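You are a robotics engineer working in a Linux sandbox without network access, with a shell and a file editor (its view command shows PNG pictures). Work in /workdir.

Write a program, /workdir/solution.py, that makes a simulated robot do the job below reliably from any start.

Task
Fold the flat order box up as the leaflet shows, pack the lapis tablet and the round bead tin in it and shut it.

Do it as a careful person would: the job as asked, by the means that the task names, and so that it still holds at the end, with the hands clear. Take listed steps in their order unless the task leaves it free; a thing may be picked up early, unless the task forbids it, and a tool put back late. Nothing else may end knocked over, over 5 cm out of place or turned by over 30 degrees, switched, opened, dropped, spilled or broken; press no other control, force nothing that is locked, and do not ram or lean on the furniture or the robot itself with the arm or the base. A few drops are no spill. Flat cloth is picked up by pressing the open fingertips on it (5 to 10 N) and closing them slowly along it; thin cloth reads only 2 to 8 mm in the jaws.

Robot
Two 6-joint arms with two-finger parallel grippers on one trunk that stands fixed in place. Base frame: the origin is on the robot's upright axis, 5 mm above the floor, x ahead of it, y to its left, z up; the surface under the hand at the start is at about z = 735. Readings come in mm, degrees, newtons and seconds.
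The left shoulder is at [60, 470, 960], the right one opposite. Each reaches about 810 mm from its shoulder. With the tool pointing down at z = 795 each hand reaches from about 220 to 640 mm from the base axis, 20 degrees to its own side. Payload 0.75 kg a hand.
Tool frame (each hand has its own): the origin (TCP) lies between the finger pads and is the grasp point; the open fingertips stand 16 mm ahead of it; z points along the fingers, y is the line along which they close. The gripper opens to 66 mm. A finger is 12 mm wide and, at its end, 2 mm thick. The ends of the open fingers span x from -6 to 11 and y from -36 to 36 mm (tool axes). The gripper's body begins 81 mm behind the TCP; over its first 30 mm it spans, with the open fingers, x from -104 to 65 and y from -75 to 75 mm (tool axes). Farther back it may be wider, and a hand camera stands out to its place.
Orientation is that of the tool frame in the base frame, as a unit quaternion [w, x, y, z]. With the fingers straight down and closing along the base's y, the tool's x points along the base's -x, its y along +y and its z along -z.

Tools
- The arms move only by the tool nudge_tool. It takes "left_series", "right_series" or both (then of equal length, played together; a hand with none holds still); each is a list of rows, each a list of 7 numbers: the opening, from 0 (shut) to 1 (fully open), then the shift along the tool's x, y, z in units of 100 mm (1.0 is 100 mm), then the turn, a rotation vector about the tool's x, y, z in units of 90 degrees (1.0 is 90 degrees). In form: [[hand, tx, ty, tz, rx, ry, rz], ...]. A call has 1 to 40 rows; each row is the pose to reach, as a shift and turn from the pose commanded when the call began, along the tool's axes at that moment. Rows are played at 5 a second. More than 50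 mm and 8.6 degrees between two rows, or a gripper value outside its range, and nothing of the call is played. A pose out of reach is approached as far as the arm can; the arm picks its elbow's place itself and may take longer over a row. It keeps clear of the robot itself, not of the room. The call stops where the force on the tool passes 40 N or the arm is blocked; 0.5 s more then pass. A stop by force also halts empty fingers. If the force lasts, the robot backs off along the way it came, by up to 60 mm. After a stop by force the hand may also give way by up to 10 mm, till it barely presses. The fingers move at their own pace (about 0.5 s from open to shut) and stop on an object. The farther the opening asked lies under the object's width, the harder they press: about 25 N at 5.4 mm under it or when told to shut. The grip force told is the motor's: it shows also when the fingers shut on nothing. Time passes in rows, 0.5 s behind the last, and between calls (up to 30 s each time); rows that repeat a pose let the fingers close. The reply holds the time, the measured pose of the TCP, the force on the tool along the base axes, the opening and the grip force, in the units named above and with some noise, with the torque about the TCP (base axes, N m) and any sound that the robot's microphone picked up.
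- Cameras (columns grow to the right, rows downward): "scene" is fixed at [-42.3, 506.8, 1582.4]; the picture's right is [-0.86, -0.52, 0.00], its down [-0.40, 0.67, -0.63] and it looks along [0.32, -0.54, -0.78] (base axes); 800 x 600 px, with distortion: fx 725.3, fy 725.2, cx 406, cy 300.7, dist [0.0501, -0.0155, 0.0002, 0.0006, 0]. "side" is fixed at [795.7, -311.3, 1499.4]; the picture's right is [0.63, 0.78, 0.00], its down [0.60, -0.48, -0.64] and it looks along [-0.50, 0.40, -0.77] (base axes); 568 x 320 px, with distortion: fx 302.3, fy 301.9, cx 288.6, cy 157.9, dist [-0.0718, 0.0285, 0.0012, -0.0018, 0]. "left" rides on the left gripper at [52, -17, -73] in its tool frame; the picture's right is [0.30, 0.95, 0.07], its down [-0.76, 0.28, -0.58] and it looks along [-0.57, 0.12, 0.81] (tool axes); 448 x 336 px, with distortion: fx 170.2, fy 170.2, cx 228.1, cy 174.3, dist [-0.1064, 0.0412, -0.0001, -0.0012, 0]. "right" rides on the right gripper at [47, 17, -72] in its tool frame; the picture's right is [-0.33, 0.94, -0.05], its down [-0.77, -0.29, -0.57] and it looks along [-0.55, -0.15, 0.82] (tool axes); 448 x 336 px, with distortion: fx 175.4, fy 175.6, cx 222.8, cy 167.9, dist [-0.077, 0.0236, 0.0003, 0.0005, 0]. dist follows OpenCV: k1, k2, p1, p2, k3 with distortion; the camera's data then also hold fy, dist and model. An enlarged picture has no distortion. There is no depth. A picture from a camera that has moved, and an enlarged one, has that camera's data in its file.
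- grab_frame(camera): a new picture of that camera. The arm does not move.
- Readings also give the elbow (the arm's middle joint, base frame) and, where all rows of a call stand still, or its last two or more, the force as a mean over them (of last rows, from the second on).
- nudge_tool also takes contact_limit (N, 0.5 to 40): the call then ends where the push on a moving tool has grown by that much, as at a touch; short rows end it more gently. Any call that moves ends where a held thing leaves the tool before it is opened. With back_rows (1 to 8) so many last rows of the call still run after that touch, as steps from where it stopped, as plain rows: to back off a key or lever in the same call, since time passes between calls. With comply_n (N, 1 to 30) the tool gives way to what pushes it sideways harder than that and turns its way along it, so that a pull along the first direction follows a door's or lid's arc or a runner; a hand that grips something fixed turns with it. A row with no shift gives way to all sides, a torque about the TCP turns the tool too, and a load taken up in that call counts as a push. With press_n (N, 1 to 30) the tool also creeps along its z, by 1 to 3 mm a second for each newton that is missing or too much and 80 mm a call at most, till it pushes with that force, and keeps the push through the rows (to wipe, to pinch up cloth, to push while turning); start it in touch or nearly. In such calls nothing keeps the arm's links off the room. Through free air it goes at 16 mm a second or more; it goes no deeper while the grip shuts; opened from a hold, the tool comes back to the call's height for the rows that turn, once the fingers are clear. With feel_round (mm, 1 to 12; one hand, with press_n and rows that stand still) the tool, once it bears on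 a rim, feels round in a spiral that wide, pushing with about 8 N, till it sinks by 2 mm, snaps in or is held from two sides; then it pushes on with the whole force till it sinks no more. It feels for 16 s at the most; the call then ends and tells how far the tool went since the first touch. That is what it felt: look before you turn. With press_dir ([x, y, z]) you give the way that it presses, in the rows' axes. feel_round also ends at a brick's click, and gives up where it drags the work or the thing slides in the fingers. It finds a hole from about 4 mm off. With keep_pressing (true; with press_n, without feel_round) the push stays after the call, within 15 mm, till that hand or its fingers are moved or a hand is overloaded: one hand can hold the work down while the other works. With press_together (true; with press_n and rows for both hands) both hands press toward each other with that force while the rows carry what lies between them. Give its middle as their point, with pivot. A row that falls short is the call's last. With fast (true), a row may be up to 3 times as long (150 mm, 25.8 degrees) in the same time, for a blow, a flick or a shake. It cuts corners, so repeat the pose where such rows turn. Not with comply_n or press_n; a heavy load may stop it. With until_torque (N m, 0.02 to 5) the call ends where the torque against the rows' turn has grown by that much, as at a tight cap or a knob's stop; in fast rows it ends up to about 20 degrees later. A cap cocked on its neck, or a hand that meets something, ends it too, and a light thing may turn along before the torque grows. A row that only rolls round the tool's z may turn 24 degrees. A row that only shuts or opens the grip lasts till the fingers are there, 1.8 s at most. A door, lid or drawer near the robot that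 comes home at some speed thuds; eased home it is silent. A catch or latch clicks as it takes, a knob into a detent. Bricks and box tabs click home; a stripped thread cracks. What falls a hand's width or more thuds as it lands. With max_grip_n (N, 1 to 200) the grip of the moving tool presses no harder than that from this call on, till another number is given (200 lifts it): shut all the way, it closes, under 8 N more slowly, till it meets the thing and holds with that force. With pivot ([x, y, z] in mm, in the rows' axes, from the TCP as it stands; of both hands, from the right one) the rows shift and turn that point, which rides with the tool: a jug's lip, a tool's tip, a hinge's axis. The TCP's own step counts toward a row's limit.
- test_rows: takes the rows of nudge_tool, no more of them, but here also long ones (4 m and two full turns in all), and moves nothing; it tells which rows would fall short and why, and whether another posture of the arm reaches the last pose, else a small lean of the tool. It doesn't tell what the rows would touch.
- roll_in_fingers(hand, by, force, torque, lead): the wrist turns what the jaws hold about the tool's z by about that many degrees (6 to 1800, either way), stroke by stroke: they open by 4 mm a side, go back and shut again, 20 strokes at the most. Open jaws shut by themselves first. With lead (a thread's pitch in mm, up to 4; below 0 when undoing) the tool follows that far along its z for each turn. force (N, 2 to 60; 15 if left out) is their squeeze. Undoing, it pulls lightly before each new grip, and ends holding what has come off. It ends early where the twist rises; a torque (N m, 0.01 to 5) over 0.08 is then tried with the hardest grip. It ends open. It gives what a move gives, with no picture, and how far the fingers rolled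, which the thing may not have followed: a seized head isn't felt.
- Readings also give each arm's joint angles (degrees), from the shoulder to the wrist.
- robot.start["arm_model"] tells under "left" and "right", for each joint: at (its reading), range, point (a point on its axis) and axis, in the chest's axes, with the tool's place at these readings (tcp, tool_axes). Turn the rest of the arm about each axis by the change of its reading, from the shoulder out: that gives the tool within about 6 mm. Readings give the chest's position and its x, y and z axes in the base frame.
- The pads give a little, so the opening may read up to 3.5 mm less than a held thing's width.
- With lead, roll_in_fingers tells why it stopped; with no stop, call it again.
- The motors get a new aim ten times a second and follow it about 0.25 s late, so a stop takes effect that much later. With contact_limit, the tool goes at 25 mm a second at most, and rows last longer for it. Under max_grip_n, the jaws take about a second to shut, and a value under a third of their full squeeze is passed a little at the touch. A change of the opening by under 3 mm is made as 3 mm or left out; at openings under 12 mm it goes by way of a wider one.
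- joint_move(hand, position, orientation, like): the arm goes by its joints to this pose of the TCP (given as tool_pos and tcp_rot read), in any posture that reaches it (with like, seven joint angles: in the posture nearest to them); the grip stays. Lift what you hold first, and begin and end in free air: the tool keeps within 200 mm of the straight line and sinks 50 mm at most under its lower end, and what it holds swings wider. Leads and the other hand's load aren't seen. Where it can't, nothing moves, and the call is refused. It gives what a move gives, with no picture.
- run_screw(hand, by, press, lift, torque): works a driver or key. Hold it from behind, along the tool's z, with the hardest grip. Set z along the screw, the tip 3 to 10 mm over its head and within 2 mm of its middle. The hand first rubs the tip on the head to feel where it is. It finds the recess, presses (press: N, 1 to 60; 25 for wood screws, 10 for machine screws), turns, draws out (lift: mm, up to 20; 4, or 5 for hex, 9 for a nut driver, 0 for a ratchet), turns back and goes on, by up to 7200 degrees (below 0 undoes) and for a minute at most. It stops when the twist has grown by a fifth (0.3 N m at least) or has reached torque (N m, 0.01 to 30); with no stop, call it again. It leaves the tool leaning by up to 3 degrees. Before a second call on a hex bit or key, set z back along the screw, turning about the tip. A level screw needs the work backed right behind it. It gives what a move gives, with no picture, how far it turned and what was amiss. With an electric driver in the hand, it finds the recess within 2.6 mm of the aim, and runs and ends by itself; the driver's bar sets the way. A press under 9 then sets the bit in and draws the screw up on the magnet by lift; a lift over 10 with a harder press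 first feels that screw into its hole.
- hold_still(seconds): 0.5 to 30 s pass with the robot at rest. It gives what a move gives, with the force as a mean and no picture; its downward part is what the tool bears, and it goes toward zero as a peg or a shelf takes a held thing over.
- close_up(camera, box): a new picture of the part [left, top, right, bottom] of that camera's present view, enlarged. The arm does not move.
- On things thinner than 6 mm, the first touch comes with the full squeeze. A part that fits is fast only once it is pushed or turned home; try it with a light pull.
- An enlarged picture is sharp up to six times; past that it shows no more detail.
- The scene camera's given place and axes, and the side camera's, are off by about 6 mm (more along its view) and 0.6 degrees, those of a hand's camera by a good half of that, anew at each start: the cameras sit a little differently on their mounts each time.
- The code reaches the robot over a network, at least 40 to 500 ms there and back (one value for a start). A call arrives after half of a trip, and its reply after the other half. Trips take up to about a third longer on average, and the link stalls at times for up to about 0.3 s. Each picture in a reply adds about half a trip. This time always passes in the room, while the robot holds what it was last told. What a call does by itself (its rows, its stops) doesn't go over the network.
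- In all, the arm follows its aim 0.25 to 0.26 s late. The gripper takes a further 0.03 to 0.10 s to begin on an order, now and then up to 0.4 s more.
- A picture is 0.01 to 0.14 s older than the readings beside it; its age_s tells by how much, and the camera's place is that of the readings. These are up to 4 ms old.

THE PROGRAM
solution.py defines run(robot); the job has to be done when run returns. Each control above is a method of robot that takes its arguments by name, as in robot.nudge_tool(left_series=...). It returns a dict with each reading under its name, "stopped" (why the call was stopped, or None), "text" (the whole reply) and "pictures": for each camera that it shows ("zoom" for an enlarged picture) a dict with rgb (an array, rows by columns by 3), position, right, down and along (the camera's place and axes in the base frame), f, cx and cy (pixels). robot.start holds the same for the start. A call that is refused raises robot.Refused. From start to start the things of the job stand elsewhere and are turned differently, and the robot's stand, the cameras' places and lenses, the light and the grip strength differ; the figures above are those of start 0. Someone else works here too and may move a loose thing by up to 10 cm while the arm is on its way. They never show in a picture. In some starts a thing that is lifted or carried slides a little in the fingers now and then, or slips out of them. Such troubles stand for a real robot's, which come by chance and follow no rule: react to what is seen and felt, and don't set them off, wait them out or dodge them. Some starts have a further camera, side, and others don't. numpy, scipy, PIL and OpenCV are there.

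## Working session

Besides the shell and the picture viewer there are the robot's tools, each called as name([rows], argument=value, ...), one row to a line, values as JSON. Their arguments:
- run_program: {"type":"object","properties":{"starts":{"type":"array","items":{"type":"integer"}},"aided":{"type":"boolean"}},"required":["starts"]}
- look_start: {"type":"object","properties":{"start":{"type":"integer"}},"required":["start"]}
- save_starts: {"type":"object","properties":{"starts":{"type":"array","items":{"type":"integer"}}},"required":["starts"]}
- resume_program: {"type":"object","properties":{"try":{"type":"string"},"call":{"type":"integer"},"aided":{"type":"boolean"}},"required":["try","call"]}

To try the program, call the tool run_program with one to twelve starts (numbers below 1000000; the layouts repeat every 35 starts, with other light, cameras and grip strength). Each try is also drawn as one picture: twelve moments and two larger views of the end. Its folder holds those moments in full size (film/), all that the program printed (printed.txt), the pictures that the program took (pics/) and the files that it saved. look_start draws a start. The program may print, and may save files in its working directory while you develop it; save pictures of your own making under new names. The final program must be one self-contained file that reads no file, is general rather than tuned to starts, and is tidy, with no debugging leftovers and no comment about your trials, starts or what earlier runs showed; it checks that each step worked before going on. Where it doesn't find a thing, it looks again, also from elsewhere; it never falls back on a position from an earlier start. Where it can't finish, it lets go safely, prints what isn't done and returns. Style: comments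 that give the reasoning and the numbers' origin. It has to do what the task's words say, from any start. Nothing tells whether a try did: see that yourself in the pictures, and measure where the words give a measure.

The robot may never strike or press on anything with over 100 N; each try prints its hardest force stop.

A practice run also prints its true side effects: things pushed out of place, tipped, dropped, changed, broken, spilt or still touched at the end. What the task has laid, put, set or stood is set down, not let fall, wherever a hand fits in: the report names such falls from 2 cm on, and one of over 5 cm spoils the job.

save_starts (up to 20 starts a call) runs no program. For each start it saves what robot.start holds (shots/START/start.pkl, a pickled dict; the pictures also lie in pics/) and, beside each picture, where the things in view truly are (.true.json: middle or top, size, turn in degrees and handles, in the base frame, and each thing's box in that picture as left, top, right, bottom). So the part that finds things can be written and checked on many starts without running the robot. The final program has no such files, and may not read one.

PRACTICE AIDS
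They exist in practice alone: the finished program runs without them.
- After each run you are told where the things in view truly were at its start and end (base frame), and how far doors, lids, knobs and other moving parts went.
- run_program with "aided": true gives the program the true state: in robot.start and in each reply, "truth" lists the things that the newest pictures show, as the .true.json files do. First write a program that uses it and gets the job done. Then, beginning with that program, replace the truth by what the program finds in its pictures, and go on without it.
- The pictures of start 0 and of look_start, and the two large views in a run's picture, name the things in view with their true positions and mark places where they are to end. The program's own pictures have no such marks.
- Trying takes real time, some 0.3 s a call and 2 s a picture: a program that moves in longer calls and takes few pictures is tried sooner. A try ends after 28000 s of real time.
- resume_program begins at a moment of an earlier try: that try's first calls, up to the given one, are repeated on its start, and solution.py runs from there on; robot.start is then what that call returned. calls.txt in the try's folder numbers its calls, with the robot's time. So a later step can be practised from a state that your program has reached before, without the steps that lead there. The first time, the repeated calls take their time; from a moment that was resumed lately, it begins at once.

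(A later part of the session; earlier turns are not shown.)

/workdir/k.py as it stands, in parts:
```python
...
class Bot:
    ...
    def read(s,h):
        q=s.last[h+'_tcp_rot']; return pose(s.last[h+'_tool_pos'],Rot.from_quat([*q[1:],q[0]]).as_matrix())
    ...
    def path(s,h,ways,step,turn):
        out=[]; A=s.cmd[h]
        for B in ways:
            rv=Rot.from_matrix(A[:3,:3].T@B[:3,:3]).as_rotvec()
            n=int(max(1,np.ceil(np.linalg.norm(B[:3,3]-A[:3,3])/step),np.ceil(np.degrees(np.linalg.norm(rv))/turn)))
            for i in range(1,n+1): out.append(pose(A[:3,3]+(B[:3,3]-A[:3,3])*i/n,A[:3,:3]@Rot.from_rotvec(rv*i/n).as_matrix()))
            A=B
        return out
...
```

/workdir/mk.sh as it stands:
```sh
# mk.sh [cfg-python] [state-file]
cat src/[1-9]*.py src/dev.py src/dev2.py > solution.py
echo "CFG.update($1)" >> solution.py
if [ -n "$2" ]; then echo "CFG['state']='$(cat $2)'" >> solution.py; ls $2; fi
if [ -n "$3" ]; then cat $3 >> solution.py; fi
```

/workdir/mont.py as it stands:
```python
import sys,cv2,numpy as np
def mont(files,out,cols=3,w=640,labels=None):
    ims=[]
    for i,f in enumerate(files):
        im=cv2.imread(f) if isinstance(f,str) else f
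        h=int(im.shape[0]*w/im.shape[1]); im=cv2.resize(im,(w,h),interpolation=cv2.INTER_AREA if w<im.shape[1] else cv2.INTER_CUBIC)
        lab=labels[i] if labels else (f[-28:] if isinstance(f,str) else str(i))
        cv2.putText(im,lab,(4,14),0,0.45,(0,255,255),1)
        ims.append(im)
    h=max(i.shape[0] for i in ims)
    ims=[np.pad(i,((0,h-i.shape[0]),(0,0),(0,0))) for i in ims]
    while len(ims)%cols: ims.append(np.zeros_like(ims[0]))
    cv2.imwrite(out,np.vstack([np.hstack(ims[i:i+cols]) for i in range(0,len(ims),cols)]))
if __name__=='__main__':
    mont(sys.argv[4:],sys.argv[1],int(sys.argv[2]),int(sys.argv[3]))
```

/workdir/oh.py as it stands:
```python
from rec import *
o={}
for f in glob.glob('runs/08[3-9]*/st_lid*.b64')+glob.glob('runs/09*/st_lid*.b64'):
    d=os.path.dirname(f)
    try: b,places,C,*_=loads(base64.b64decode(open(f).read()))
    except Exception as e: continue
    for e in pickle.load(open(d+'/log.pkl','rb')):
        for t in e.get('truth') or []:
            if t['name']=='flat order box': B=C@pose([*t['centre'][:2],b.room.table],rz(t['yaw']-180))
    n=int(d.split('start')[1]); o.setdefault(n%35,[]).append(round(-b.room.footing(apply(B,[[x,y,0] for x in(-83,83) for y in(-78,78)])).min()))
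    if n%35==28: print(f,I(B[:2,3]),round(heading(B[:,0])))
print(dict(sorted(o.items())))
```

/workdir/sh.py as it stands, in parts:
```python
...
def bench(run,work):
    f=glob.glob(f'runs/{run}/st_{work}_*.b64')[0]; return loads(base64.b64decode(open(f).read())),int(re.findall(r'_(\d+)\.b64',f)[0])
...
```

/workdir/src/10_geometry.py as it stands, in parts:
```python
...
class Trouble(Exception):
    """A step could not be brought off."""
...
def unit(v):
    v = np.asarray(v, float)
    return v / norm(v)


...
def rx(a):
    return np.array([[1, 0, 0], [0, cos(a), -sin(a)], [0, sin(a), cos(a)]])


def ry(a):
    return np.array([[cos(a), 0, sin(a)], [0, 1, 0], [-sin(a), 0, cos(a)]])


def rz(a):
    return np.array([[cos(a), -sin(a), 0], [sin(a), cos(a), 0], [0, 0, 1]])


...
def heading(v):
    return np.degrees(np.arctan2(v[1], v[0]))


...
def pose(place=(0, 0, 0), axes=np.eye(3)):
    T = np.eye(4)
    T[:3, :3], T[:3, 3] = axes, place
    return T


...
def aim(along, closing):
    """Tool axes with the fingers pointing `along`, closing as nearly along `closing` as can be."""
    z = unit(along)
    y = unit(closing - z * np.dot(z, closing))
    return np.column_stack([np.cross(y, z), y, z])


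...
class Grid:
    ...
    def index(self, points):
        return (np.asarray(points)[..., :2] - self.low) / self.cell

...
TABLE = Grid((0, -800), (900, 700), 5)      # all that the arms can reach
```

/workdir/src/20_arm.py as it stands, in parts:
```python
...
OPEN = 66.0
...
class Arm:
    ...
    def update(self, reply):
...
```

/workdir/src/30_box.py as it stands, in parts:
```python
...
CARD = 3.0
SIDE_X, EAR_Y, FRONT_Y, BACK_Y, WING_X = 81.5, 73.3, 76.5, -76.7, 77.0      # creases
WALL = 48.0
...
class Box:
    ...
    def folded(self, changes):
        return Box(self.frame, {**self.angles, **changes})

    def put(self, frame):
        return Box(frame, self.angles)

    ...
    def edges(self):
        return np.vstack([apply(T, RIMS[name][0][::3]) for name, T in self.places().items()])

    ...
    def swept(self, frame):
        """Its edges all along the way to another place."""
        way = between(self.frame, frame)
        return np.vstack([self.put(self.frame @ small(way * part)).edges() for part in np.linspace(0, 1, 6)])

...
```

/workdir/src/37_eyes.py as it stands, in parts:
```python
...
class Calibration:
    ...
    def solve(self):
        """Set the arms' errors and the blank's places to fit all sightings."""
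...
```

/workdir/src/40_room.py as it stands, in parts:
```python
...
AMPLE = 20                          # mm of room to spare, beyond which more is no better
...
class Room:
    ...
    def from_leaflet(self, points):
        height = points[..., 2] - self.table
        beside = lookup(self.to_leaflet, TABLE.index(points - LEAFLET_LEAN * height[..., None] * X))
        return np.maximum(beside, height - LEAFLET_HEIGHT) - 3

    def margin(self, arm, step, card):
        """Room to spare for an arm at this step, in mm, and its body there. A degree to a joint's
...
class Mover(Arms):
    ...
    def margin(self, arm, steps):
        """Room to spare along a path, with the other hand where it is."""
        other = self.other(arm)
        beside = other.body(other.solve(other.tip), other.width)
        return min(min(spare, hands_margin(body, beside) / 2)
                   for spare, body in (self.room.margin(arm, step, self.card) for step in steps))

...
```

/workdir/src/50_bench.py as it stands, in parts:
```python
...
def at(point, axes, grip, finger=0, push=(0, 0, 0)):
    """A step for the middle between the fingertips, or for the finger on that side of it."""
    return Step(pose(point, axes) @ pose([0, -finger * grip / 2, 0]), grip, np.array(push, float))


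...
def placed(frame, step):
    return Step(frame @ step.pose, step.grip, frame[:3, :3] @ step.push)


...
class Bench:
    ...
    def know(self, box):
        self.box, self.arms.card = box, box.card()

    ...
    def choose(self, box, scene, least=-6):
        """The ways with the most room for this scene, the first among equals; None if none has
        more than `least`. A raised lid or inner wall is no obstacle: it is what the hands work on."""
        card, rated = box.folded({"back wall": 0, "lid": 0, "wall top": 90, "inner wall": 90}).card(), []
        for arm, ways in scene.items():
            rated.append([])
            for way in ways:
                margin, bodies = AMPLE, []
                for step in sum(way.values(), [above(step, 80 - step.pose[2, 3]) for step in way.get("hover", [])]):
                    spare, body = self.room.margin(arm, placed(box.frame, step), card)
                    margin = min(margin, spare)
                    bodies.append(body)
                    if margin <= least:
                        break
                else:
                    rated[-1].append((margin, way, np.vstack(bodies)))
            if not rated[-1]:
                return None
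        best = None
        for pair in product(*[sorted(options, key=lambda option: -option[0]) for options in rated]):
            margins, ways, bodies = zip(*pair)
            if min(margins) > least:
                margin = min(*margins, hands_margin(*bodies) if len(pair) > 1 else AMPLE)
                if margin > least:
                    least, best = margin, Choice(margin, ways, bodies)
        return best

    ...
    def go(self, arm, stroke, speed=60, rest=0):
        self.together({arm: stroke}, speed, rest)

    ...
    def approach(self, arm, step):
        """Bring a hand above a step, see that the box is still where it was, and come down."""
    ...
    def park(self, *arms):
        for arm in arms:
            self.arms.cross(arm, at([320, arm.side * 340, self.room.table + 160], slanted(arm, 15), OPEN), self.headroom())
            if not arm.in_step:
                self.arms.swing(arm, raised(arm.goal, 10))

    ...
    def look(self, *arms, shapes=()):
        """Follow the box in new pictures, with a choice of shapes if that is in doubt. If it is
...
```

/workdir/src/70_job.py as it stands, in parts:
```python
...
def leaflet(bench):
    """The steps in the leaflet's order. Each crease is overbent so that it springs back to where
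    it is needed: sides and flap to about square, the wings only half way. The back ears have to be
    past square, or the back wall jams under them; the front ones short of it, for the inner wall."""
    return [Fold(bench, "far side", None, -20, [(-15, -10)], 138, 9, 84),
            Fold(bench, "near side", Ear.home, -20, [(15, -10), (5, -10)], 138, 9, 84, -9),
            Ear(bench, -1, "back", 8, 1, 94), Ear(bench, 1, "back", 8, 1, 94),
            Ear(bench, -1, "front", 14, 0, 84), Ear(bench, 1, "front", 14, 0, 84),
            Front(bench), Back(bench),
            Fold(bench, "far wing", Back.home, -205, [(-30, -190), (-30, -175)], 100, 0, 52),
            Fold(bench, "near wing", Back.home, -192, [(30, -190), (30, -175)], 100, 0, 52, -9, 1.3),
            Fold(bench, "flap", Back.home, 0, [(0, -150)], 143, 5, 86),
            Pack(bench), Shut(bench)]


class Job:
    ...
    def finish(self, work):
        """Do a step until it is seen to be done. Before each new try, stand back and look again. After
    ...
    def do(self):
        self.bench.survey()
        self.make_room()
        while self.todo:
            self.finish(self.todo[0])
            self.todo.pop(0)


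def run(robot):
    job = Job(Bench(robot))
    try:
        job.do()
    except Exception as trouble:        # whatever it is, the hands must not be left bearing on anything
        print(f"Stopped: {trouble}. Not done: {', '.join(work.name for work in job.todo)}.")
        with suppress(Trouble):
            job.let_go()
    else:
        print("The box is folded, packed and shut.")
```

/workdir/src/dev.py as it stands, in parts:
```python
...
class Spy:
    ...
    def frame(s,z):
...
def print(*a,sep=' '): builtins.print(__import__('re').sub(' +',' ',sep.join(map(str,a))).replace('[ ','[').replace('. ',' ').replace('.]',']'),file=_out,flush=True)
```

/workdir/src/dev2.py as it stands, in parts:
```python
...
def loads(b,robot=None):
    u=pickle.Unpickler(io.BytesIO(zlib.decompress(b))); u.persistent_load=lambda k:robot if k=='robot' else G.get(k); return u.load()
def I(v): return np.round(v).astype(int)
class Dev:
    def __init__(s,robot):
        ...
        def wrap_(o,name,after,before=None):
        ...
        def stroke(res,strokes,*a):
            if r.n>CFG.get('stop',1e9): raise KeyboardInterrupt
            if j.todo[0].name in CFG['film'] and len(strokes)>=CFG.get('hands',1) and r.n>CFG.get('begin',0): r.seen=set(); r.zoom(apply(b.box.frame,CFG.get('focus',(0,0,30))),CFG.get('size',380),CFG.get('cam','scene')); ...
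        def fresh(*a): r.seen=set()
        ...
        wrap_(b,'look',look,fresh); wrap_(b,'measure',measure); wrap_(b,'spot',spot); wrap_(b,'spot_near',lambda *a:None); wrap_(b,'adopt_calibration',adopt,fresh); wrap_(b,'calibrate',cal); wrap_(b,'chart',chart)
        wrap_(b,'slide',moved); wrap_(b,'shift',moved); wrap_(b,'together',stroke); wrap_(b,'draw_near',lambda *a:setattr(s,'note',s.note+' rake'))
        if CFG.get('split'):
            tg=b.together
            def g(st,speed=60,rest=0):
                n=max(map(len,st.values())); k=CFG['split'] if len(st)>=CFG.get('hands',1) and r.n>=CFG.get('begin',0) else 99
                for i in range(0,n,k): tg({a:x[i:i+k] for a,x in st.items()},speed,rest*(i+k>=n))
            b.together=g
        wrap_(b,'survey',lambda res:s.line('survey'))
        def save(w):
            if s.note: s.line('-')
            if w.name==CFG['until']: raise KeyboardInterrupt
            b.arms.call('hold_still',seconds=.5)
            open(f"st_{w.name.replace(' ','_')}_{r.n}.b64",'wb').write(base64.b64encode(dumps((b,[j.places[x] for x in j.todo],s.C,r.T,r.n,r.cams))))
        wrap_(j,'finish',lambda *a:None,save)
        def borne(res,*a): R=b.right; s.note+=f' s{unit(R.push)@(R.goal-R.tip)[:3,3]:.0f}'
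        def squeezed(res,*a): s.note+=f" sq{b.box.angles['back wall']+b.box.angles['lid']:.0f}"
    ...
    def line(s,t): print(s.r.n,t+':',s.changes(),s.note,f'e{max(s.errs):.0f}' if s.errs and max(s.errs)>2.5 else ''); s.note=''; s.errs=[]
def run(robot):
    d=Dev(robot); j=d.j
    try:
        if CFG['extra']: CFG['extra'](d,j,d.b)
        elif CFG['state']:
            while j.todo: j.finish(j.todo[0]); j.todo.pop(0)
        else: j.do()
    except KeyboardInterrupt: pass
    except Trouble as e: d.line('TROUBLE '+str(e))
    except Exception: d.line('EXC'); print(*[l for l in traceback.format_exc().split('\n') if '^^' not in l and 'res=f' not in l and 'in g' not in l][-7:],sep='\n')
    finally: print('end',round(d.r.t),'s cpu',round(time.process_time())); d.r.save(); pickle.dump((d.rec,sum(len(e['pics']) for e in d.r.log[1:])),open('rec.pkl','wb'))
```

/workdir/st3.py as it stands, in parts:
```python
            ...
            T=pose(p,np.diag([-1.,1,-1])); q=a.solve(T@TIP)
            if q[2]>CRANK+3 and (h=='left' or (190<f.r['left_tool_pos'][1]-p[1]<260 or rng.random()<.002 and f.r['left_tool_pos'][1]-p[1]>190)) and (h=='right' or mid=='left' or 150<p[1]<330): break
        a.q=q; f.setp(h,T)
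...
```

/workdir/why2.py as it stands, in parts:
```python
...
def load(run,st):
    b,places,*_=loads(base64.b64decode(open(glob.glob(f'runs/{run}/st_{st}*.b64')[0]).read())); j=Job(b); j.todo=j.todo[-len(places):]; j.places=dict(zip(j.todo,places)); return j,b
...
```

View /workdir/runs/093_start3003/film.png

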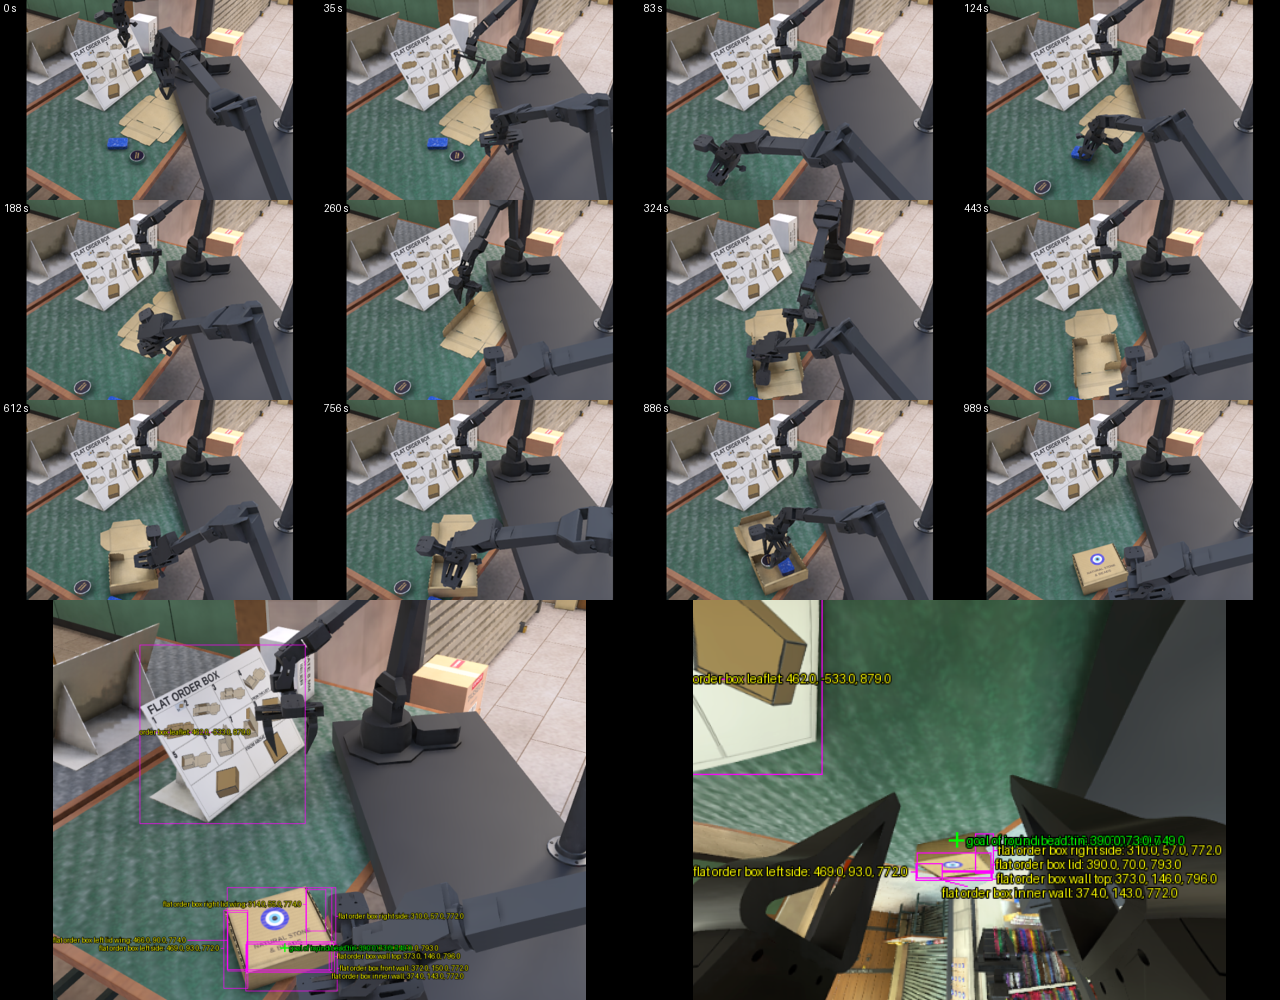

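```bash
cd /workdir && cat runs/093_start3003/printed.txt; export OMP_NUM_THREADS=1 OPENBLAS_NUM_THREADS=1; cat rec.py | head -30; python3 oh.py; cat runs/089_start28/out.txt; cat runs/094_start10027/out.txt
```

```text
The box is folded, packed and shut.
# offline access to the look records of a run
import glob,pickle,sys,os
os.chdir('/workdir')
exec(''.join(open(f).read() for f in sorted(glob.glob('src/[1-9]*.py')))+open('src/dev.py').read().split('import builtins')[0]+open('src/dev2.py').read())
Camera.dazzled=False
def records(run,kinds=None,lo=0,hi=9999):
    d=sorted(glob.glob('runs/'+run+'*'))[-1] if not os.path.isdir('runs/'+run) else 'runs/'+run
    R,total=pickle.load(open(d+'/rec.pkl','rb')); pics=sorted(glob.glob(d+'/pics/*.png'),key=lambda p:int(os.path.basename(p).split('_')[0]))[-total:]
    f=glob.glob(d+'/*.b64'); room=loads(base64.b64decode(open(f[0]).read()))[0].room if f else Room()
    for b in R:
        kind,args,views,prior,truth,T,seen,C=loads(b)
        if (kinds and kind not in kinds) or not views or not lo<=views[-1].n<=hi: continue
        for v in views: v.room=room; v.file=pics[v.k-1]; v.raw=cv2.imread(v.file); v.rgb=cv2.GaussianBlur(v.raw[...,::-1].astype(np.float32),(0,0),.7)+8; assert (v.size==v.raw.shape[1::-1]).all()
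        yield kind,args,views,prior,truth,T,C
def draw(v,boxes,w=480):
    k=w/v.size[0]; im=cv2.resize(v.raw,None,fx=k,fy=k,interpolation=cv2.INTER_AREA if k<1 else cv2.INTER_CUBIC)
    for b,c in zip(boxes,((0,0,255),(0,255,0),(255,0,0))):
        for f in b.faces()[1::2]: cv2.polylines(im,[np.int32((v.pixels(np.vstack([np.linspace(p,q,6) for p,q in zip(f,np.roll(f,-1,0))]))+.5)*k*16-8)],True,c,1,cv2.LINE_AA,4)
    cv2.putText(im,str(v.n),(3,15),0,.5,(0,255,255),1); return im
def sheet(ims,cols):
    h=max(i.shape[0] for i in ims); w=max(i.shape[1] for i in ims); h=min(h,w); ims=[np.pad(i[:h],((0,h-i[:h].shape[0]),(0,w-i.shape[1]),(0,0))) for i in ims]; ims+=[ims[0]*0]*(-len(ims)%cols)
    cv2.imwrite('tmp/m.jpg',np.vstack([np.hstack(ims[i:i+cols]) for i in range(0,len(ims),cols)]))
if __name__=='__main__':
    a=sys.argv; sheet([draw(v,[t or p] if len(a)>6 else [],int(a[5])) for k,_,V,p,t,*_ in records(a[1],None,int(a[2]),int(a[3])) for v in V],int(a[4]))
runs/089_start28/st_lid_692.b64 [403  68] 8
{0: [-238, -174], 2: [-62], 4: [-52, -48], 6: [18, 8], 8: [-126, -145], 10: [-88, -76], 12: [-148], 14: [4], 16: [2, 6], 18: [-92, -96], 19: [-63], 20: [-16], 21: [-39], 22: [-88, -98], 23: [-259, -282], 24: [-48, -58], 25: [-18, -28], 26: [12], 27: [8], 28: [45]}
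41 survey: cal[8 -5 -1]z2 tab[-1 -2]0 tin[0 2] True0f0f10011012112 cal[8 -5 -1]z1 tab[0 1]0 tin[-1 2] 
114 -: tin[0 3] tin[1 4] tab[1 2]0 tab[2 2]-1 rake tab[1 1]-1 tab[1 3]-2 rake tab[0 4]-2 tab[-1 7]-1 
174 look err [5.3 -0.5 -0.4]
177 Ls: Ls83 to[297 -179]-38 True0f0f1002101110131121241 cal[8 -1 -1]z0 m88/83 e5
225 Rs: Rs83 to[398 -11]0 m82/83 
256 Rb: Rb94 m96/94 
291 Lb: Lb93 m94/93 
322 Rf: Rf86 m84/86 
357 Lf: Lf87 m87/87 
 # 420 heard: click, click
431 F: Rs90 Ls90 Rf90 F89 T92 I87 to[414 -13]10 m50/43 
483 Bk: Bk9 Lid-3 to[422 70]-1 m32/30,0/0 
512 Lw: Lid0 Lw53 m52/53 e3
565 Rw: Rw52 to[437 91]-10 m52/52 e4
604 Fl: Bk12 Fl84 m88/84 e3
688 packing: to[405 62]16 tab[0 3]-1 tab[1 2]1 tin[0 1] tin[0 1] tab[-1 2]-3 tin[0 1] 
753 Lid: Bk91 Lid91 Rw88 Lw88 Fl90 m88/87,88/87 
end 1292 s cpu 79
40 survey: cal[-7 -3 0]z-0 tab[-2 3]-2 tin[1 2] True0f0f1112112201113 cal[-5 -3 0]z1 tab[-3 3]-2 tin[0 0] 
tablet: the tablet keeps getting away
275 TROUBLE the tablet keeps getting away: tin[-1 0] tin[0 1] tab[-4 4]-2 tab[-3 -1]-4 rake tab[-1 2]0 tab[-2 -1]0 rake tab[-2 3]0 tab[0 -2]0 rake tab[-2 3]0 tab[0 -2]0 rake tab[-2 3]0 tab[0 -2]0 rake tab[0 2]0 tab[0 -1]-1 rake tab[-1 3]-1 tab[0 -2]-1 rake tab[-3 4]-1 tab[-1 -2]0 rake tab[-3 4]0 tab[0 -1]-3 rake tab[-1 2]-3 tab[0 -2]-3 rake tab[-2 4]-3 tab[-1 -1]-3 rake tab[-3 3]-3 tab[-1 -1]-3 rake tab[-2 3]-3 tab[-1 -2]-1 rake tab[-3 3]-1 tab[0 -1]-1 rake tab[-1 1]-1 tab[-1 -2]-1 rake tab[-1 2]-1 tab[0 -2]-1 rake 
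end 438 s cpu 37
```

```bash
cd /workdir && export OMP_NUM_THREADS=1 OPENBLAS_NUM_THREADS=1 && cp -r src old/src_before_push && python3 - <<'P'
p='src/50_bench.py'; s=open(p).read().rstrip('\n')
s+='''

    def push_in(self):
        """Push the shut box by a wall until none of it stands over the table's edge. The fingertips
        are spread along the wall, so that it does not turn."""
        def footing(frame):
            return self.room.footing(self.box.put(frame).edges()).min()

        def merit(way):
            arm, step, shift = way
            goal = self.box.frame @ pose(shift)
            return min(footing(goal), self.room.from_leaflet(self.box.swept(goal)).min() - AMPLE,
                       self.arms.margin(arm, [placed(frame, step) for frame in (self.box.frame, goal)])) - norm(shift) / 20

        # The hand comes down 15 mm off the wall, half way up it, and leans back by more than a finger widens.
        ways = [(arm, at(rz(turn) @ [-wall - 20, 0, WALL / 2], rz(turn) @ ry(-lean) @ aim(-Z, Y) @ rz(roll), OPEN), length * rz(turn) @ X)
                for turn, wall in ((-90, 79), (0, 83), (90, 79), (180, 83)) for length in range(15, 106, 15)
                for lean, roll, arm in product((20, 35), (0, 180), self.arms.both)]
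        for left_over in reversed(range(4)):
            if footing(self.box.frame) > -5:        # the chart's cells are that coarse
                return
            arm, step, shift = max(ways, key=merit)
            if not left_over or self.arms.margin(arm, [placed(self.box.frame, step)]) < 0:
                raise Trouble("the box stands over the table's edge")
            self.approach(arm, step)
            self.go(arm, [placed(pose(shift + 15 * unit(shift)), step)], 40)
            self.know(self.box.put(self.box.frame @ pose(shift)))
            self.go(arm, [step])
            self.park(arm)
            self.look(arm)
'''
open(p,'w').write(s+'\n')
p='src/70_job.py'; s=open(p).read()
s=s.replace('''            self.todo.pop(0)

''','''            self.todo.pop(0)
        self.bench.push_in()

''')
s=s.replace('''        print(f"Stopped: {trouble}. Not done: {', '.join(work.name for work in job.todo)}.")
''','''        undone = ", ".join(work.name for work in job.todo) or "pushing the shut box in from the table's edge"
        print(f"Stopped: {trouble}. Not done: {undone}.")
''')
open(p,'w').write(s)
p='src/dev2.py'; s=open(p).read()
s=s.replace("while j.todo: j.finish(j.todo[0]); j.todo.pop(0)\n","while j.todo: j.finish(j.todo[0]); j.todo.pop(0)\n            d.b.push_in()\n")
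s=s.replace("if j.todo[0].name in CFG['film']","if (j.todo[0].name if j.todo else 'push') in CFG['film']")
s=s.replace("        wrap_(b,'survey',","        def foot(*a): s.note+=f' at{I(b.box.frame[:2,3])}{heading(b.box.frame[:,0]):.0f} foot{b.room.footing(b.box.edges()).min():.0f}'\n        wrap_(b,'push_in',lambda res:foot() or s.line('push'),foot)\n        wrap_(b,'survey',")
open(p,'w').write(s)
P
cat > pu.py <<'P'
from rec import *
import time
for f in sorted(glob.glob('runs/08[3-9]*/st_lid*.b64')+glob.glob('runs/09*/st_lid*.b64')):
    d=os.path.dirname(f)
    try: b,places,C,*_=loads(base64.b64decode(open(f).read()))
    except Exception as e: continue
    b.__dict__={k:v for k,v in b.__dict__.items() if v is not None}
    for e in pickle.load(open(d+'/log.pkl','rb')):
        if 'left_tool_pos' in e: last=e
        for t in e.get('truth') or []:
            if t['name']=='flat order box': B=C@pose([*t['centre'][:2],b.room.table],rz(t['yaw']-180))
    for a in b.arms.both: a.update(last)
    b.know(b.box.put(B).folded({'back wall':90,'lid':90,'flap':88,'near wing':88,'far wing':88}))
    f0=b.room.footing(b.box.edges()).min()
    if f0>-5: continue
    log=[]
    b.approach=lambda arm,step: log.append((arm.name,I(step.pose[:3,3]),step.pose[:3,2].round(1),round(b.arms.margin(arm,[placed(b.box.frame,step)])),I(arm.solve(b.box.frame@step.pose))))
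    b.go=b.park=b.look=lambda *a:None
    t=time.time()
    try: b.push_in()
    except Trouble as e: log.append(str(e))
    builtins.print(d,round(f0),I(B[:2,3]),I(b.box.frame[:2,3]),round(b.room.footing(b.box.edges()).min()),log,round(time.time()-t,1))
P
python3 pu.py
```

```text
Traceback (most recent call last):
  File "/workdir/pu.py", line 22, in <module>
    builtins.print(d,round(f0),I(B[:2,3]),I(b.box.frame[:2,3]),round(b.room.footing(b.box.edges()).min()),log,round(time.time()-t,1))
    ^^^^^^^^
NameError: name 'builtins' is not defined. Did you forget to import 'builtins'?
```

```bash
cd /workdir && export OMP_NUM_THREADS=1 OPENBLAS_NUM_THREADS=1 && grep -c "def push_in" src/50_bench.py && grep -n "push_in" src/*.py && sed -i 's/builtins.print/print/' pu.py && python3 pu.py
```

```text
1
src/50_bench.py:403:    def push_in(self):
src/70_job.py:169:        self.bench.push_in()
src/dev2.py:75:        wrap_(b,'push_in',lambda res:foot() or s.line('push'),foot)
src/dev2.py:99:            d.b.push_in()
runs/089_start28 -45 [403  68] [417 -36] 32 [('left', array([ 0, 99, 24]), array([ 0. , -0.3, -0.9]), 20, array([-36,  28, 110, -28,  31,  68]))] 0.6
runs/089_start321 -18 [367  82] [386  -6] 8 [('left', array([ 0, 99, 24]), array([ 0. , -0.3, -0.9]), 20, array([-39,  24, 120, -33,  23,  69]))] 0.6
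runs/089_start341 -12 [364  95] [387  -7] 18 [('left', array([ 0, 99, 24]), array([ 0. , -0.3, -0.9]), 20, array([-38,  23, 123, -35,  22,  71]))] 0.6
runs/089_start342 -8 [365  79] [378  -9] 12 [('left', array([ 0, 99, 24]), array([ 0. , -0.3, -0.9]), 20, array([-39,  26, 119, -35,  24,  73]))] 0.6
runs/090_start356 -8 [375  95] [392  -8] 18 [('left', array([ 0, 99, 24]), array([ 0. , -0.3, -0.9]), 20, array([-36,  25, 120, -35,  25,  75]))] 0.6
runs/090_start364 -6 [366 101] [384  -3] 8 [('left', array([ 0, 99, 24]), array([ 0. , -0.3, -0.9]), 20, array([-36,  21, 122, -33,  26,  72]))] 0.6
runs/090_start366 -8 [366  92] [366  92] -8 ["the box stands over the table's edge"] 0.6
```

```bash
cd /workdir && export OMP_NUM_THREADS=1 OPENBLAS_NUM_THREADS=1 && cat > pu2.py <<'P'
exec(open('pu.py').read().split("    log=[]")[0]+'''
    print(d,round(f0),I(B[:2,3]),round(heading(B[:,0])))
    for turn,wall in((0,83),):
      for arm in b.arms.both:
        for lean in(10,20,35):
          o=[]
          for roll in(0,180):
            for side in(0,15):
              st=at(rz(turn)@[-wall-20,0,24],rz(turn)@ry(-lean)@rx(-arm.side*side)@aim(-Z,Y)@rz(roll),OPEN)
              o.append((round(b.arms.margin(arm,[placed(B,st)])),I(arm.solve(B@st.pose)[3:]).tolist()))
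          print(' ',arm.name,lean,o)
''')
P
python3 pu2.py | head -22; python3 - <<'P'
import pickle
s=pickle.load(open('/workdir/shots/3003/start.pkl','rb')); print(s['arm_model']['left']['range'])
P
```

```text
runs/089_start28 -45 [403  68] 8
  left 10 [(20, [12, 51, -79]), (20, [8, 28, -75]), (17, [12, 51, 99]), (10, [9, 28, 104])]
  left 20 [(20, [26, 49, -93]), (20, [34, 26, -100]), (-6, [26, 49, 86]), (-13, [35, 26, 78])]
  left 35 [(13, [46, 52, -114]), (13, [67, 33, -133]), (-44, [47, 52, 65]), (-50, [68, 34, 46])]
  right 10 [(20, [-10, 65, 64]), (20, [0, 41, 55]), (17, [-10, 64, -115]), (14, [0, 40, -124])]
  right 20 [(20, [-21, 57, 74]), (20, [-17, 33, 70]), (-6, [-22, 57, -105]), (-13, [-18, 32, -108])]
  right 35 [(13, [-43, 52, 94]), (16, [-54, 29, 105]), (-44, [-43, 52, -85]), (-45, [-56, 29, -73])]
runs/089_start321 -18 [367  82] 12
  left 10 [(11, [13, 48, -88]), (6, [15, 25, -89]), (4, [13, 48, 91]), (-3, [16, 25, 89])]
  left 20 [(-4, [27, 48, -102]), (-7, [41, 27, -115]), (-18, [27, 48, 77]), (-25, [42, 27, 63])]
  left 35 [(-21, [45, 54, -121]), (-22, [67, 37, -141]), (-56, [45, 54, 58]), (-62, [67, 37, 38])]
  right 10 [(11, [-10, 62, 64]), (16, [0, 39, 55]), (4, [-10, 61, -115]), (-3, [0, 38, -124])]
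  right 20 [(-4, [-22, 55, 75]), (1, [-18, 31, 71]), (-18, [-22, 54, -104]), (-25, [-19, 30, -107])]
  right 35 [(-21, [-44, 50, 96]), (-16, [-58, 28, 109]), (-56, [-44, 50, -83]), (-62, [-59, 28, -69])]
runs/089_start341 -12 [364  95] 12
  left 10 [(9, [14, 47, -89]), (3, [16, 24, -90]), (5, [14, 46, 90]), (-2, [17, 23, 88])]
  left 20 [(-7, [28, 47, -103]), (-10, [43, 26, -117]), (-17, [28, 47, 75]), (-24, [44, 26, 61])]
  left 35 [(-24, [46, 53, -123]), (-25, [68, 37, -143]), (-55, [46, 53, 56]), (-61, [68, 37, 35])]
  right 10 [(9, [-10, 65, 64]), (14, [0, 41, 55]), (5, [-10, 64, -115]), (-2, [0, 40, -124])]
  right 20 [(-7, [-21, 57, 74]), (-2, [-17, 32, 70]), (-17, [-22, 56, -105]), (-24, [-18, 32, -108])]
  right 35 [(-24, [-43, 52, 94]), (-19, [-55, 29, 105]), (-55, [-43, 51, -85]), (-61, [-56, 29, -72])]
runs/089_start342 -8 [365  79] 9
[[-175.0, 175.0], [-104.0, 70.0], [0.0, 0.0], [2.0, 178.0], [-175.0, 175.0], [-105.0, 126.0], [-175.0, 175.0]]
```

```bash
cd /workdir && export OMP_NUM_THREADS=1 OPENBLAS_NUM_THREADS=1 && python3 - <<'P'
p='src/50_bench.py'; s=open(p).read()
i=s.index('    def push_in')
s=s[:i]+'''    def push_in(self):
        """Push the shut box by a wall until none of it stands over the table's edge. The fingertips
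        are spread along the wall, so that the box does not turn."""
        def footing(frame):
            return self.room.footing(self.box.put(frame).edges()).min()

        def merit(way):
            arm, step, shift = way
            goal = self.box.frame @ pose(shift)
            spare = min(self.room.from_leaflet(self.box.swept(goal)).min() - AMPLE,
                        self.arms.margin(arm, [placed(frame, step) for frame in (self.box.frame, goal)]))
            return spare > 0, min(spare, footing(goal)) - norm(shift) / 20

        # The fingertips come down a third of the wall, 20 mm from its face; 15 mm of that is air.
        ways = [(arm, placed(pose(axes=rz(turn)), at([-face - 20, 0, 32], ry(-lean) @ aim(-Z, Y), OPEN)), length * rz(turn) @ X)
                for turn, face in ((0, SIDE_X + CARD / 2), (180, SIDE_X + CARD / 2), (90, FRONT_Y + CARD), (-90, FRONT_Y + CARD))
                for length, lean, arm in product(range(15, 106, 15), (20, 10, 0), self.arms.both)]
        for left_over in reversed(range(4)):
            if footing(self.box.frame) > -TABLE.cell:
                return
            arm, step, shift = way = max(ways, key=merit)
            if not (left_over and merit(way)[0]):
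                raise Trouble("the box stands over the table's edge")
            self.approach(arm, step)
            self.go(arm, [placed(pose(shift + 15 * unit(shift)), step)], 40)
            self.know(self.box.put(self.box.frame @ pose(shift)))
            self.go(arm, [step])
            self.park(arm)
            self.look(arm)
'''
open(p,'w').write(s)
P
python3 pu.py; bash mk.sh "fix=0,film=('push',)" runs/089_start28/st_lid_692.b64; ls runs/089_start321/*lid* runs/090_start366/*lid*
```

```text
runs/089_start28 -45 [403  68] [417 -36] 32 [('left', array([  0, 100,  32]), array([ 0. , -0.3, -0.9]), 20, array([-36,  27, 110, -27,  32,  67]))] 0.4
runs/089_start321 -18 [367  82] [411  91] 28 [('left', array([-103,    0,   32]), array([ 0.,  0., -1.]), 20, array([-63,  36,  93,   0,  52, -75]))] 0.4
runs/089_start341 -12 [364  95] [408 105] 28 [('left', array([-103,    0,   32]), array([ 0.,  0., -1.]), 20, array([-62,  34,  96,   0,  50, -75]))] 0.4
runs/089_start342 -8 [365  79] [394  84] 22 [('left', array([-103,    0,   32]), array([ 0.,  0., -1.]), 20, array([-63,  36,  94,   0,  51, -72]))] 0.5
runs/090_start356 -8 [375  95] [419 103] 32 [('left', array([-103,    0,   32]), array([ 0.,  0., -1.]), 20, array([-61,  34,  96,   0,  50, -71]))] 0.5
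runs/090_start364 -6 [366 101] [395 106] 22 [('left', array([-103,    0,   32]), array([ 0.2,  0. , -1. ]), 20, array([-66,  30, 101,  13,  48, -85]))] 0.5
runs/090_start366 -8 [366  92] [396  96] 22 [('left', array([-103,    0,   32]), array([ 0.2,  0. , -1. ]), 20, array([-67,  31, 100,  13,  48, -84]))] 0.4
runs/089_start28/st_lid_692.b64
runs/089_start321/st_lid_689.b64
runs/090_start366/st_lid_630.b64
```

resume_program(try="089_start28", call=692, aided=true)

```text
start 28: the program ran to its end; ended at 1306 s after 70 calls; force stops 0; side effects: none; picture: runs/095_start28/film.png
truly, at the start (base frame, mm): flat order box middle [284.0, -236.0, 748.0], turned 140.0 degrees; lapis tablet middle [467.0, -78.0, 755.0], turned -8.0 degrees; flat order box inside top [283.0, -238.0, 749.0], turned 140.0 degrees; round bead tin middle [394.0, 7.0, 755.0], turned 79.0 degrees; order box leaflet middle [462.0, -532.0, 879.0], turned -130.0 degrees; flat order box left side middle [366.0, -303.0, 748.0], turned to -0.0 degrees (shut 90.0, open 0.0); flat order box left back ear middle [302.0, -381.0, 748.0], turned to 0.0 degrees (shut 90.0, open 0.0); flat order box left front ear middle [431.0, -224.0, 748.0], turned to -0.0 degrees (shut 90.0, open 0.0); flat order box back wall middle [220.0, -314.0, 748.0], turned to -0.0 degrees (shut 90.0, open 0.0); flat order box left lid wing middle [231.0, -451.0, 748.0], turned to 0.0 degrees (shut 90.0, open 0.0); flat order box front wall middle [348.0, -158.0, 748.0], turned to -0.0 degrees (shut 90.0, open 0.0); flat order box wall top middle [366.0, -137.0, 748.0], turned to -0.0 degrees (shut 90.0, open 0.0); flat order box lid middle [159.0, -388.0, 748.0], turned to 0.0 degrees (shut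 90.0, open 0.0); flat order box inner wall middle [383.0, -117.0, 748.0], turned to 0.0 degrees (shut 90.0, open 0.0); flat order box right side middle [203.0, -169.0, 748.0], turned to -0.0 degrees (shut 90.0, open 0.0); flat order box right front ear middle [268.0, -90.0, 748.0], turned to -0.0 degrees (shut 90.0, open 0.0)
truly, at the end (base frame, mm): flat order box middle [406.0, -22.0, 748.0], turned -169.0 degrees; lapis tablet middle [380.0, -34.0, 758.0], turned 101.0 degrees; flat order box inside top [406.0, -24.0, 749.0], turned -169.0 degrees; round bead tin middle [444.0, -24.0, 758.0], turned 91.0 degrees; order box leaflet middle [462.0, -532.0, 879.0], turned -130.0 degrees; flat order box right back ear middle [366.0, -103.0, 772.0], turned to 93.6 degrees (shut 90.0, open 0.0); flat order box back wall middle [420.0, -97.0, 772.0], turned to 90.5 degrees (shut 90.0, open 0.0); flat order box right lid wing middle [330.0, -39.0, 774.0], turned to 87.8 degrees (shut 90.0, open 0.0); flat order box wall top middle [392.0, 50.0, 796.0], turned to 91.6 degrees (shut 90.0, open 0.0); flat order box right side middle [326.0, -38.0, 772.0], turned to 89.6 degrees (shut 90.0, open 0.0); flat order box left back ear middle [473.0, -82.0, 772.0], turned to 92.7 degrees (shut 90.0, open 0.0); flat order box front wall middle [391.0, 53.0, 772.0], turned to 89.4 degrees (shut 90.0, open 0.0); flat order box inner wall middle [392.0, 46.0, 772.0], turned to 87.5 degrees (shut 90.0, open 0.0); flat order box lid middle [407.0, -27.0, 793.0], turned to 92.1 degrees (shut 90.0, open 0.0); flat order box lid flap middle [393.0, 43.0, 770.0], turned to 88.2 degrees (shut 90.0, open 0.0); flat order box left lid wing middle [482.0, -10.0, 774.0], turned to 87.8 degrees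 (shut 90.0, open 0.0)
truly, parts that move: flat order box left side turns from 90 (shut) to 0 (open) degrees: -0 at the start, -0 to 139.6 on the way, 89.6 at the end; flat order box left back ear turns from 90 (shut) to 0 (open) degrees: 0 at the start, -10.6 to 172 on the way, 92.7 at the end; flat order box left front ear turns from 90 (shut) to 0 (open) degrees: -0 at the start, -10.6 to 165.3 on the way, 89.6 at the end; flat order box back wall turns from 90 (shut) to 0 (open) degrees: -0 at the start, -1.2 to 90.6 on the way, 90.5 at the end; flat order box left lid wing turns from 90 (shut) to 0 (open) degrees: 0 at the start, 0 to 104.7 on the way, 87.8 at the end; flat order box front wall turns from 90 (shut) to 0 (open) degrees: -0 at the start, -0 to 90.6 on the way, 89.4 at the end; flat order box wall top turns from 90 (shut) to 0 (open) degrees: -0 at the start, -0 to 96.7 on the way, 91.6 at the end; flat order box lid turns from 90 (shut) to 0 (open) degrees: 0 at the start, -3.2 to 92.1 on the way, 92.1 at the end
```

```bash
cd /workdir && cat runs/095_start28/out.txt; python3 mont.py tmp/m.jpg 3 420 runs/095_start28/film/{09,10,11}*; bash mk.sh "fix=0,film=('push',)" runs/089_start321/st_lid_689.b64
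```

```text
741 Lid: Rs90 Ls90 Rf90 Lf90 Rb94 Lb93 F89 T92 I88 Bk91 Lid92 Rw88 Lw88 Fl88 sq147 s-2 s2 s-1 
 754 [0 -89 -1] |l[1 86 31] e[1 3 -1] w66 F[-6 7 2]
 757 [0 1 0] |l[0 98 32] e[1 -1 0] w66 F[5 -6 -3]
762 push: at[398 57]11 foot-40 at[415 -29]10 foot24 
end 1304 s cpu 10
runs/089_start321/st_lid_689.b64
```

View /workdir/tmp/m.jpg

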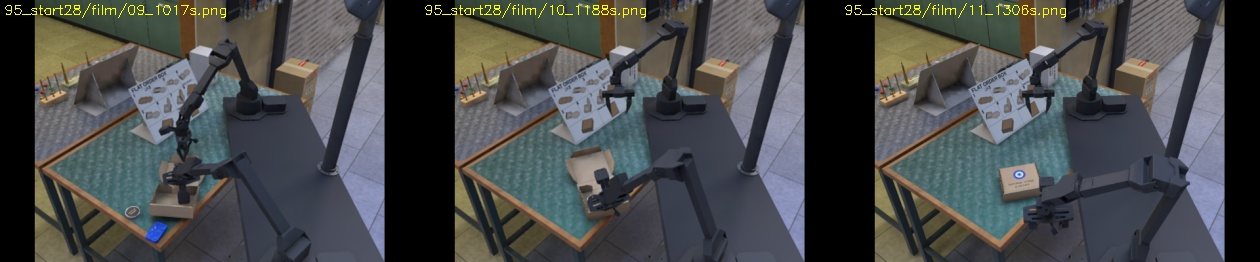

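resume_program(try="089_start321", call=689, aided=true)

```text
start 321: the program ran to its end; ended at 1219 s after 71 calls; force stops 0; side effects: none; picture: runs/096_start321/film.png
truly, at the start (base frame, mm): flat order box middle [462.0, -202.0, 735.0], turned 161.0 degrees; lapis tablet middle [369.0, 16.0, 742.0], turned 127.0 degrees; flat order box inside top [461.0, -204.0, 736.0], turned 161.0 degrees; round bead tin middle [537.0, 65.0, 742.0], turned -159.0 degrees; flat order box back wall middle [430.0, -298.0, 735.0], turned to -0.0 degrees (shut 90.0, open 0.0); flat order box lid middle [400.0, -388.0, 735.0], turned to 0.0 degrees (shut 90.0, open 0.0); flat order box right back ear middle [330.0, -264.0, 735.0], turned to 0.0 degrees (shut 90.0, open 0.0); flat order box left back ear middle [530.0, -331.0, 735.0], turned to 0.0 degrees (shut 90.0, open 0.0); flat order box right lid wing middle [308.0, -361.0, 735.0], turned to 0.0 degrees (shut 90.0, open 0.0); flat order box left lid wing middle [489.0, -421.0, 735.0], turned to 0.0 degrees (shut 90.0, open 0.0); flat order box right side middle [362.0, -169.0, 735.0], turned to -0.0 degrees (shut 90.0, open 0.0); flat order box left side middle [562.0, -236.0, 735.0], turned to -0.0 degrees (shut 90.0, open 0.0); flat order box lid flap middle [371.0, -474.0, 735.0], turned to 0.0 degrees (shut 90.0, open 0.0); flat order box front wall middle [494.0, -107.0, 735.0], turned to -0.0 degrees (shut 90.0, open 0.0); flat order box right front ear middle [395.0, -71.0, 735.0], turned to -0.0 degrees (shut 90.0, open 0.0); flat order box wall top middle [503.0, -81.0, 735.0], turned to -0.0 degrees (shut 90.0, open 0.0)
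truly, at the end (base frame, mm): flat order box middle [420.0, 93.0, 735.0], turned -170.0 degrees; lapis tablet middle [391.0, 84.0, 745.0], turned 100.0 degrees; flat order box inside top [420.0, 91.0, 736.0], turned -170.0 degrees; round bead tin middle [456.0, 95.0, 745.0], turned 91.0 degrees; flat order box wall top middle [406.0, 165.0, 782.0], turned to 93.8 degrees (shut 90.0, open 0.0); flat order box front wall middle [406.0, 168.0, 759.0], turned to 89.4 degrees (shut 90.0, open 0.0); flat order box inner wall middle [407.0, 161.0, 758.0], turned to 85.4 degrees (shut 90.0, open 0.0); flat order box lid flap middle [408.0, 158.0, 756.0], turned to 88.3 degrees (shut 90.0, open 0.0); flat order box lid middle [421.0, 88.0, 779.0], turned to 92.0 degrees (shut 90.0, open 0.0); flat order box right side middle [340.0, 78.0, 759.0], turned to 89.9 degrees (shut 90.0, open 0.0); flat order box right lid wing middle [344.0, 76.0, 761.0], turned to 87.8 degrees (shut 90.0, open 0.0); flat order box left lid wing middle [497.0, 105.0, 761.0], turned to 87.8 degrees (shut 90.0, open 0.0); flat order box left side middle [500.0, 108.0, 759.0], turned to 89.6 degrees (shut 90.0, open 0.0); flat order box right back ear middle [379.0, 13.0, 759.0], turned to 94.2 degrees (shut 90.0, open 0.0); flat order box back wall middle [434.0, 18.0, 759.0], turned to 90.6 degrees (shut 90.0, open 0.0); flat order box left back ear middle [486.0, 33.0, 759.0], turned to 93.8 degrees (shut 90.0, open 0.0)
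truly, parts that move: flat order box back wall turns from 90 (shut) to 0 (open) degrees: -0 at the start, -1.3 to 90.7 on the way, 90.6 at the end; flat order box lid turns from 90 (shut) to 0 (open) degrees: 0 at the start, -3.2 to 92 on the way, 92 at the end; flat order box right back ear turns from 90 (shut) to 0 (open) degrees: 0 at the start, -10.5 to 172 on the way, 94.2 at the end; flat order box left back ear turns from 90 (shut) to 0 (open) degrees: 0 at the start, -13.9 to 167.7 on the way, 93.8 at the end; flat order box right lid wing turns from 90 (shut) to 0 (open) degrees: 0 at the start, 0 to 104.7 on the way, 87.8 at the end; flat order box left lid wing turns from 90 (shut) to 0 (open) degrees: 0 at the start, 0 to 103.3 on the way, 87.8 at the end; flat order box right side turns from 90 (shut) to 0 (open) degrees: -0 at the start, -0 to 139.6 on the way, 89.9 at the end; flat order box left side turns from 90 (shut) to 0 (open) degrees: -0 at the start, -0 to 141.2 on the way, 89.6 at the end
```

```bash
cd /workdir && cat runs/096_start321/out.txt; python3 - <<'P'
p='src/50_bench.py'; s=open(p).read()
a="        # The fingertips come down a third of the wall, 20 mm from its face; 15 mm of that is air.\n"
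assert a in s
s=s.replace(a,"        # They come down 20 mm from a wall's face, which leaves 15 beside their flanks, to a third below its top.\n")
open(p,'w').write(s)
P
bash mk.sh "fix=0,until='far side'"
```

```text
738 Lid: Rs90 Ls90 Rf90 Lf90 Rb94 Lb94 F89 T94 I85 Bk91 Lid92 Rw88 Lw88 Fl88 sq139 s-1 s3 s1 
 752 [51 -2 0] |l[-95 1 31] e[-1 0 -1] w65 F[-6 6 2]
 755 [6 -2 0] |l[-109 1 34] e[1 0 2] w65 F[4 -7 -2]
760 push: at[371 83]10 foot-12 at[421 91]10 foot38 
end 1217 s cpu 7
```

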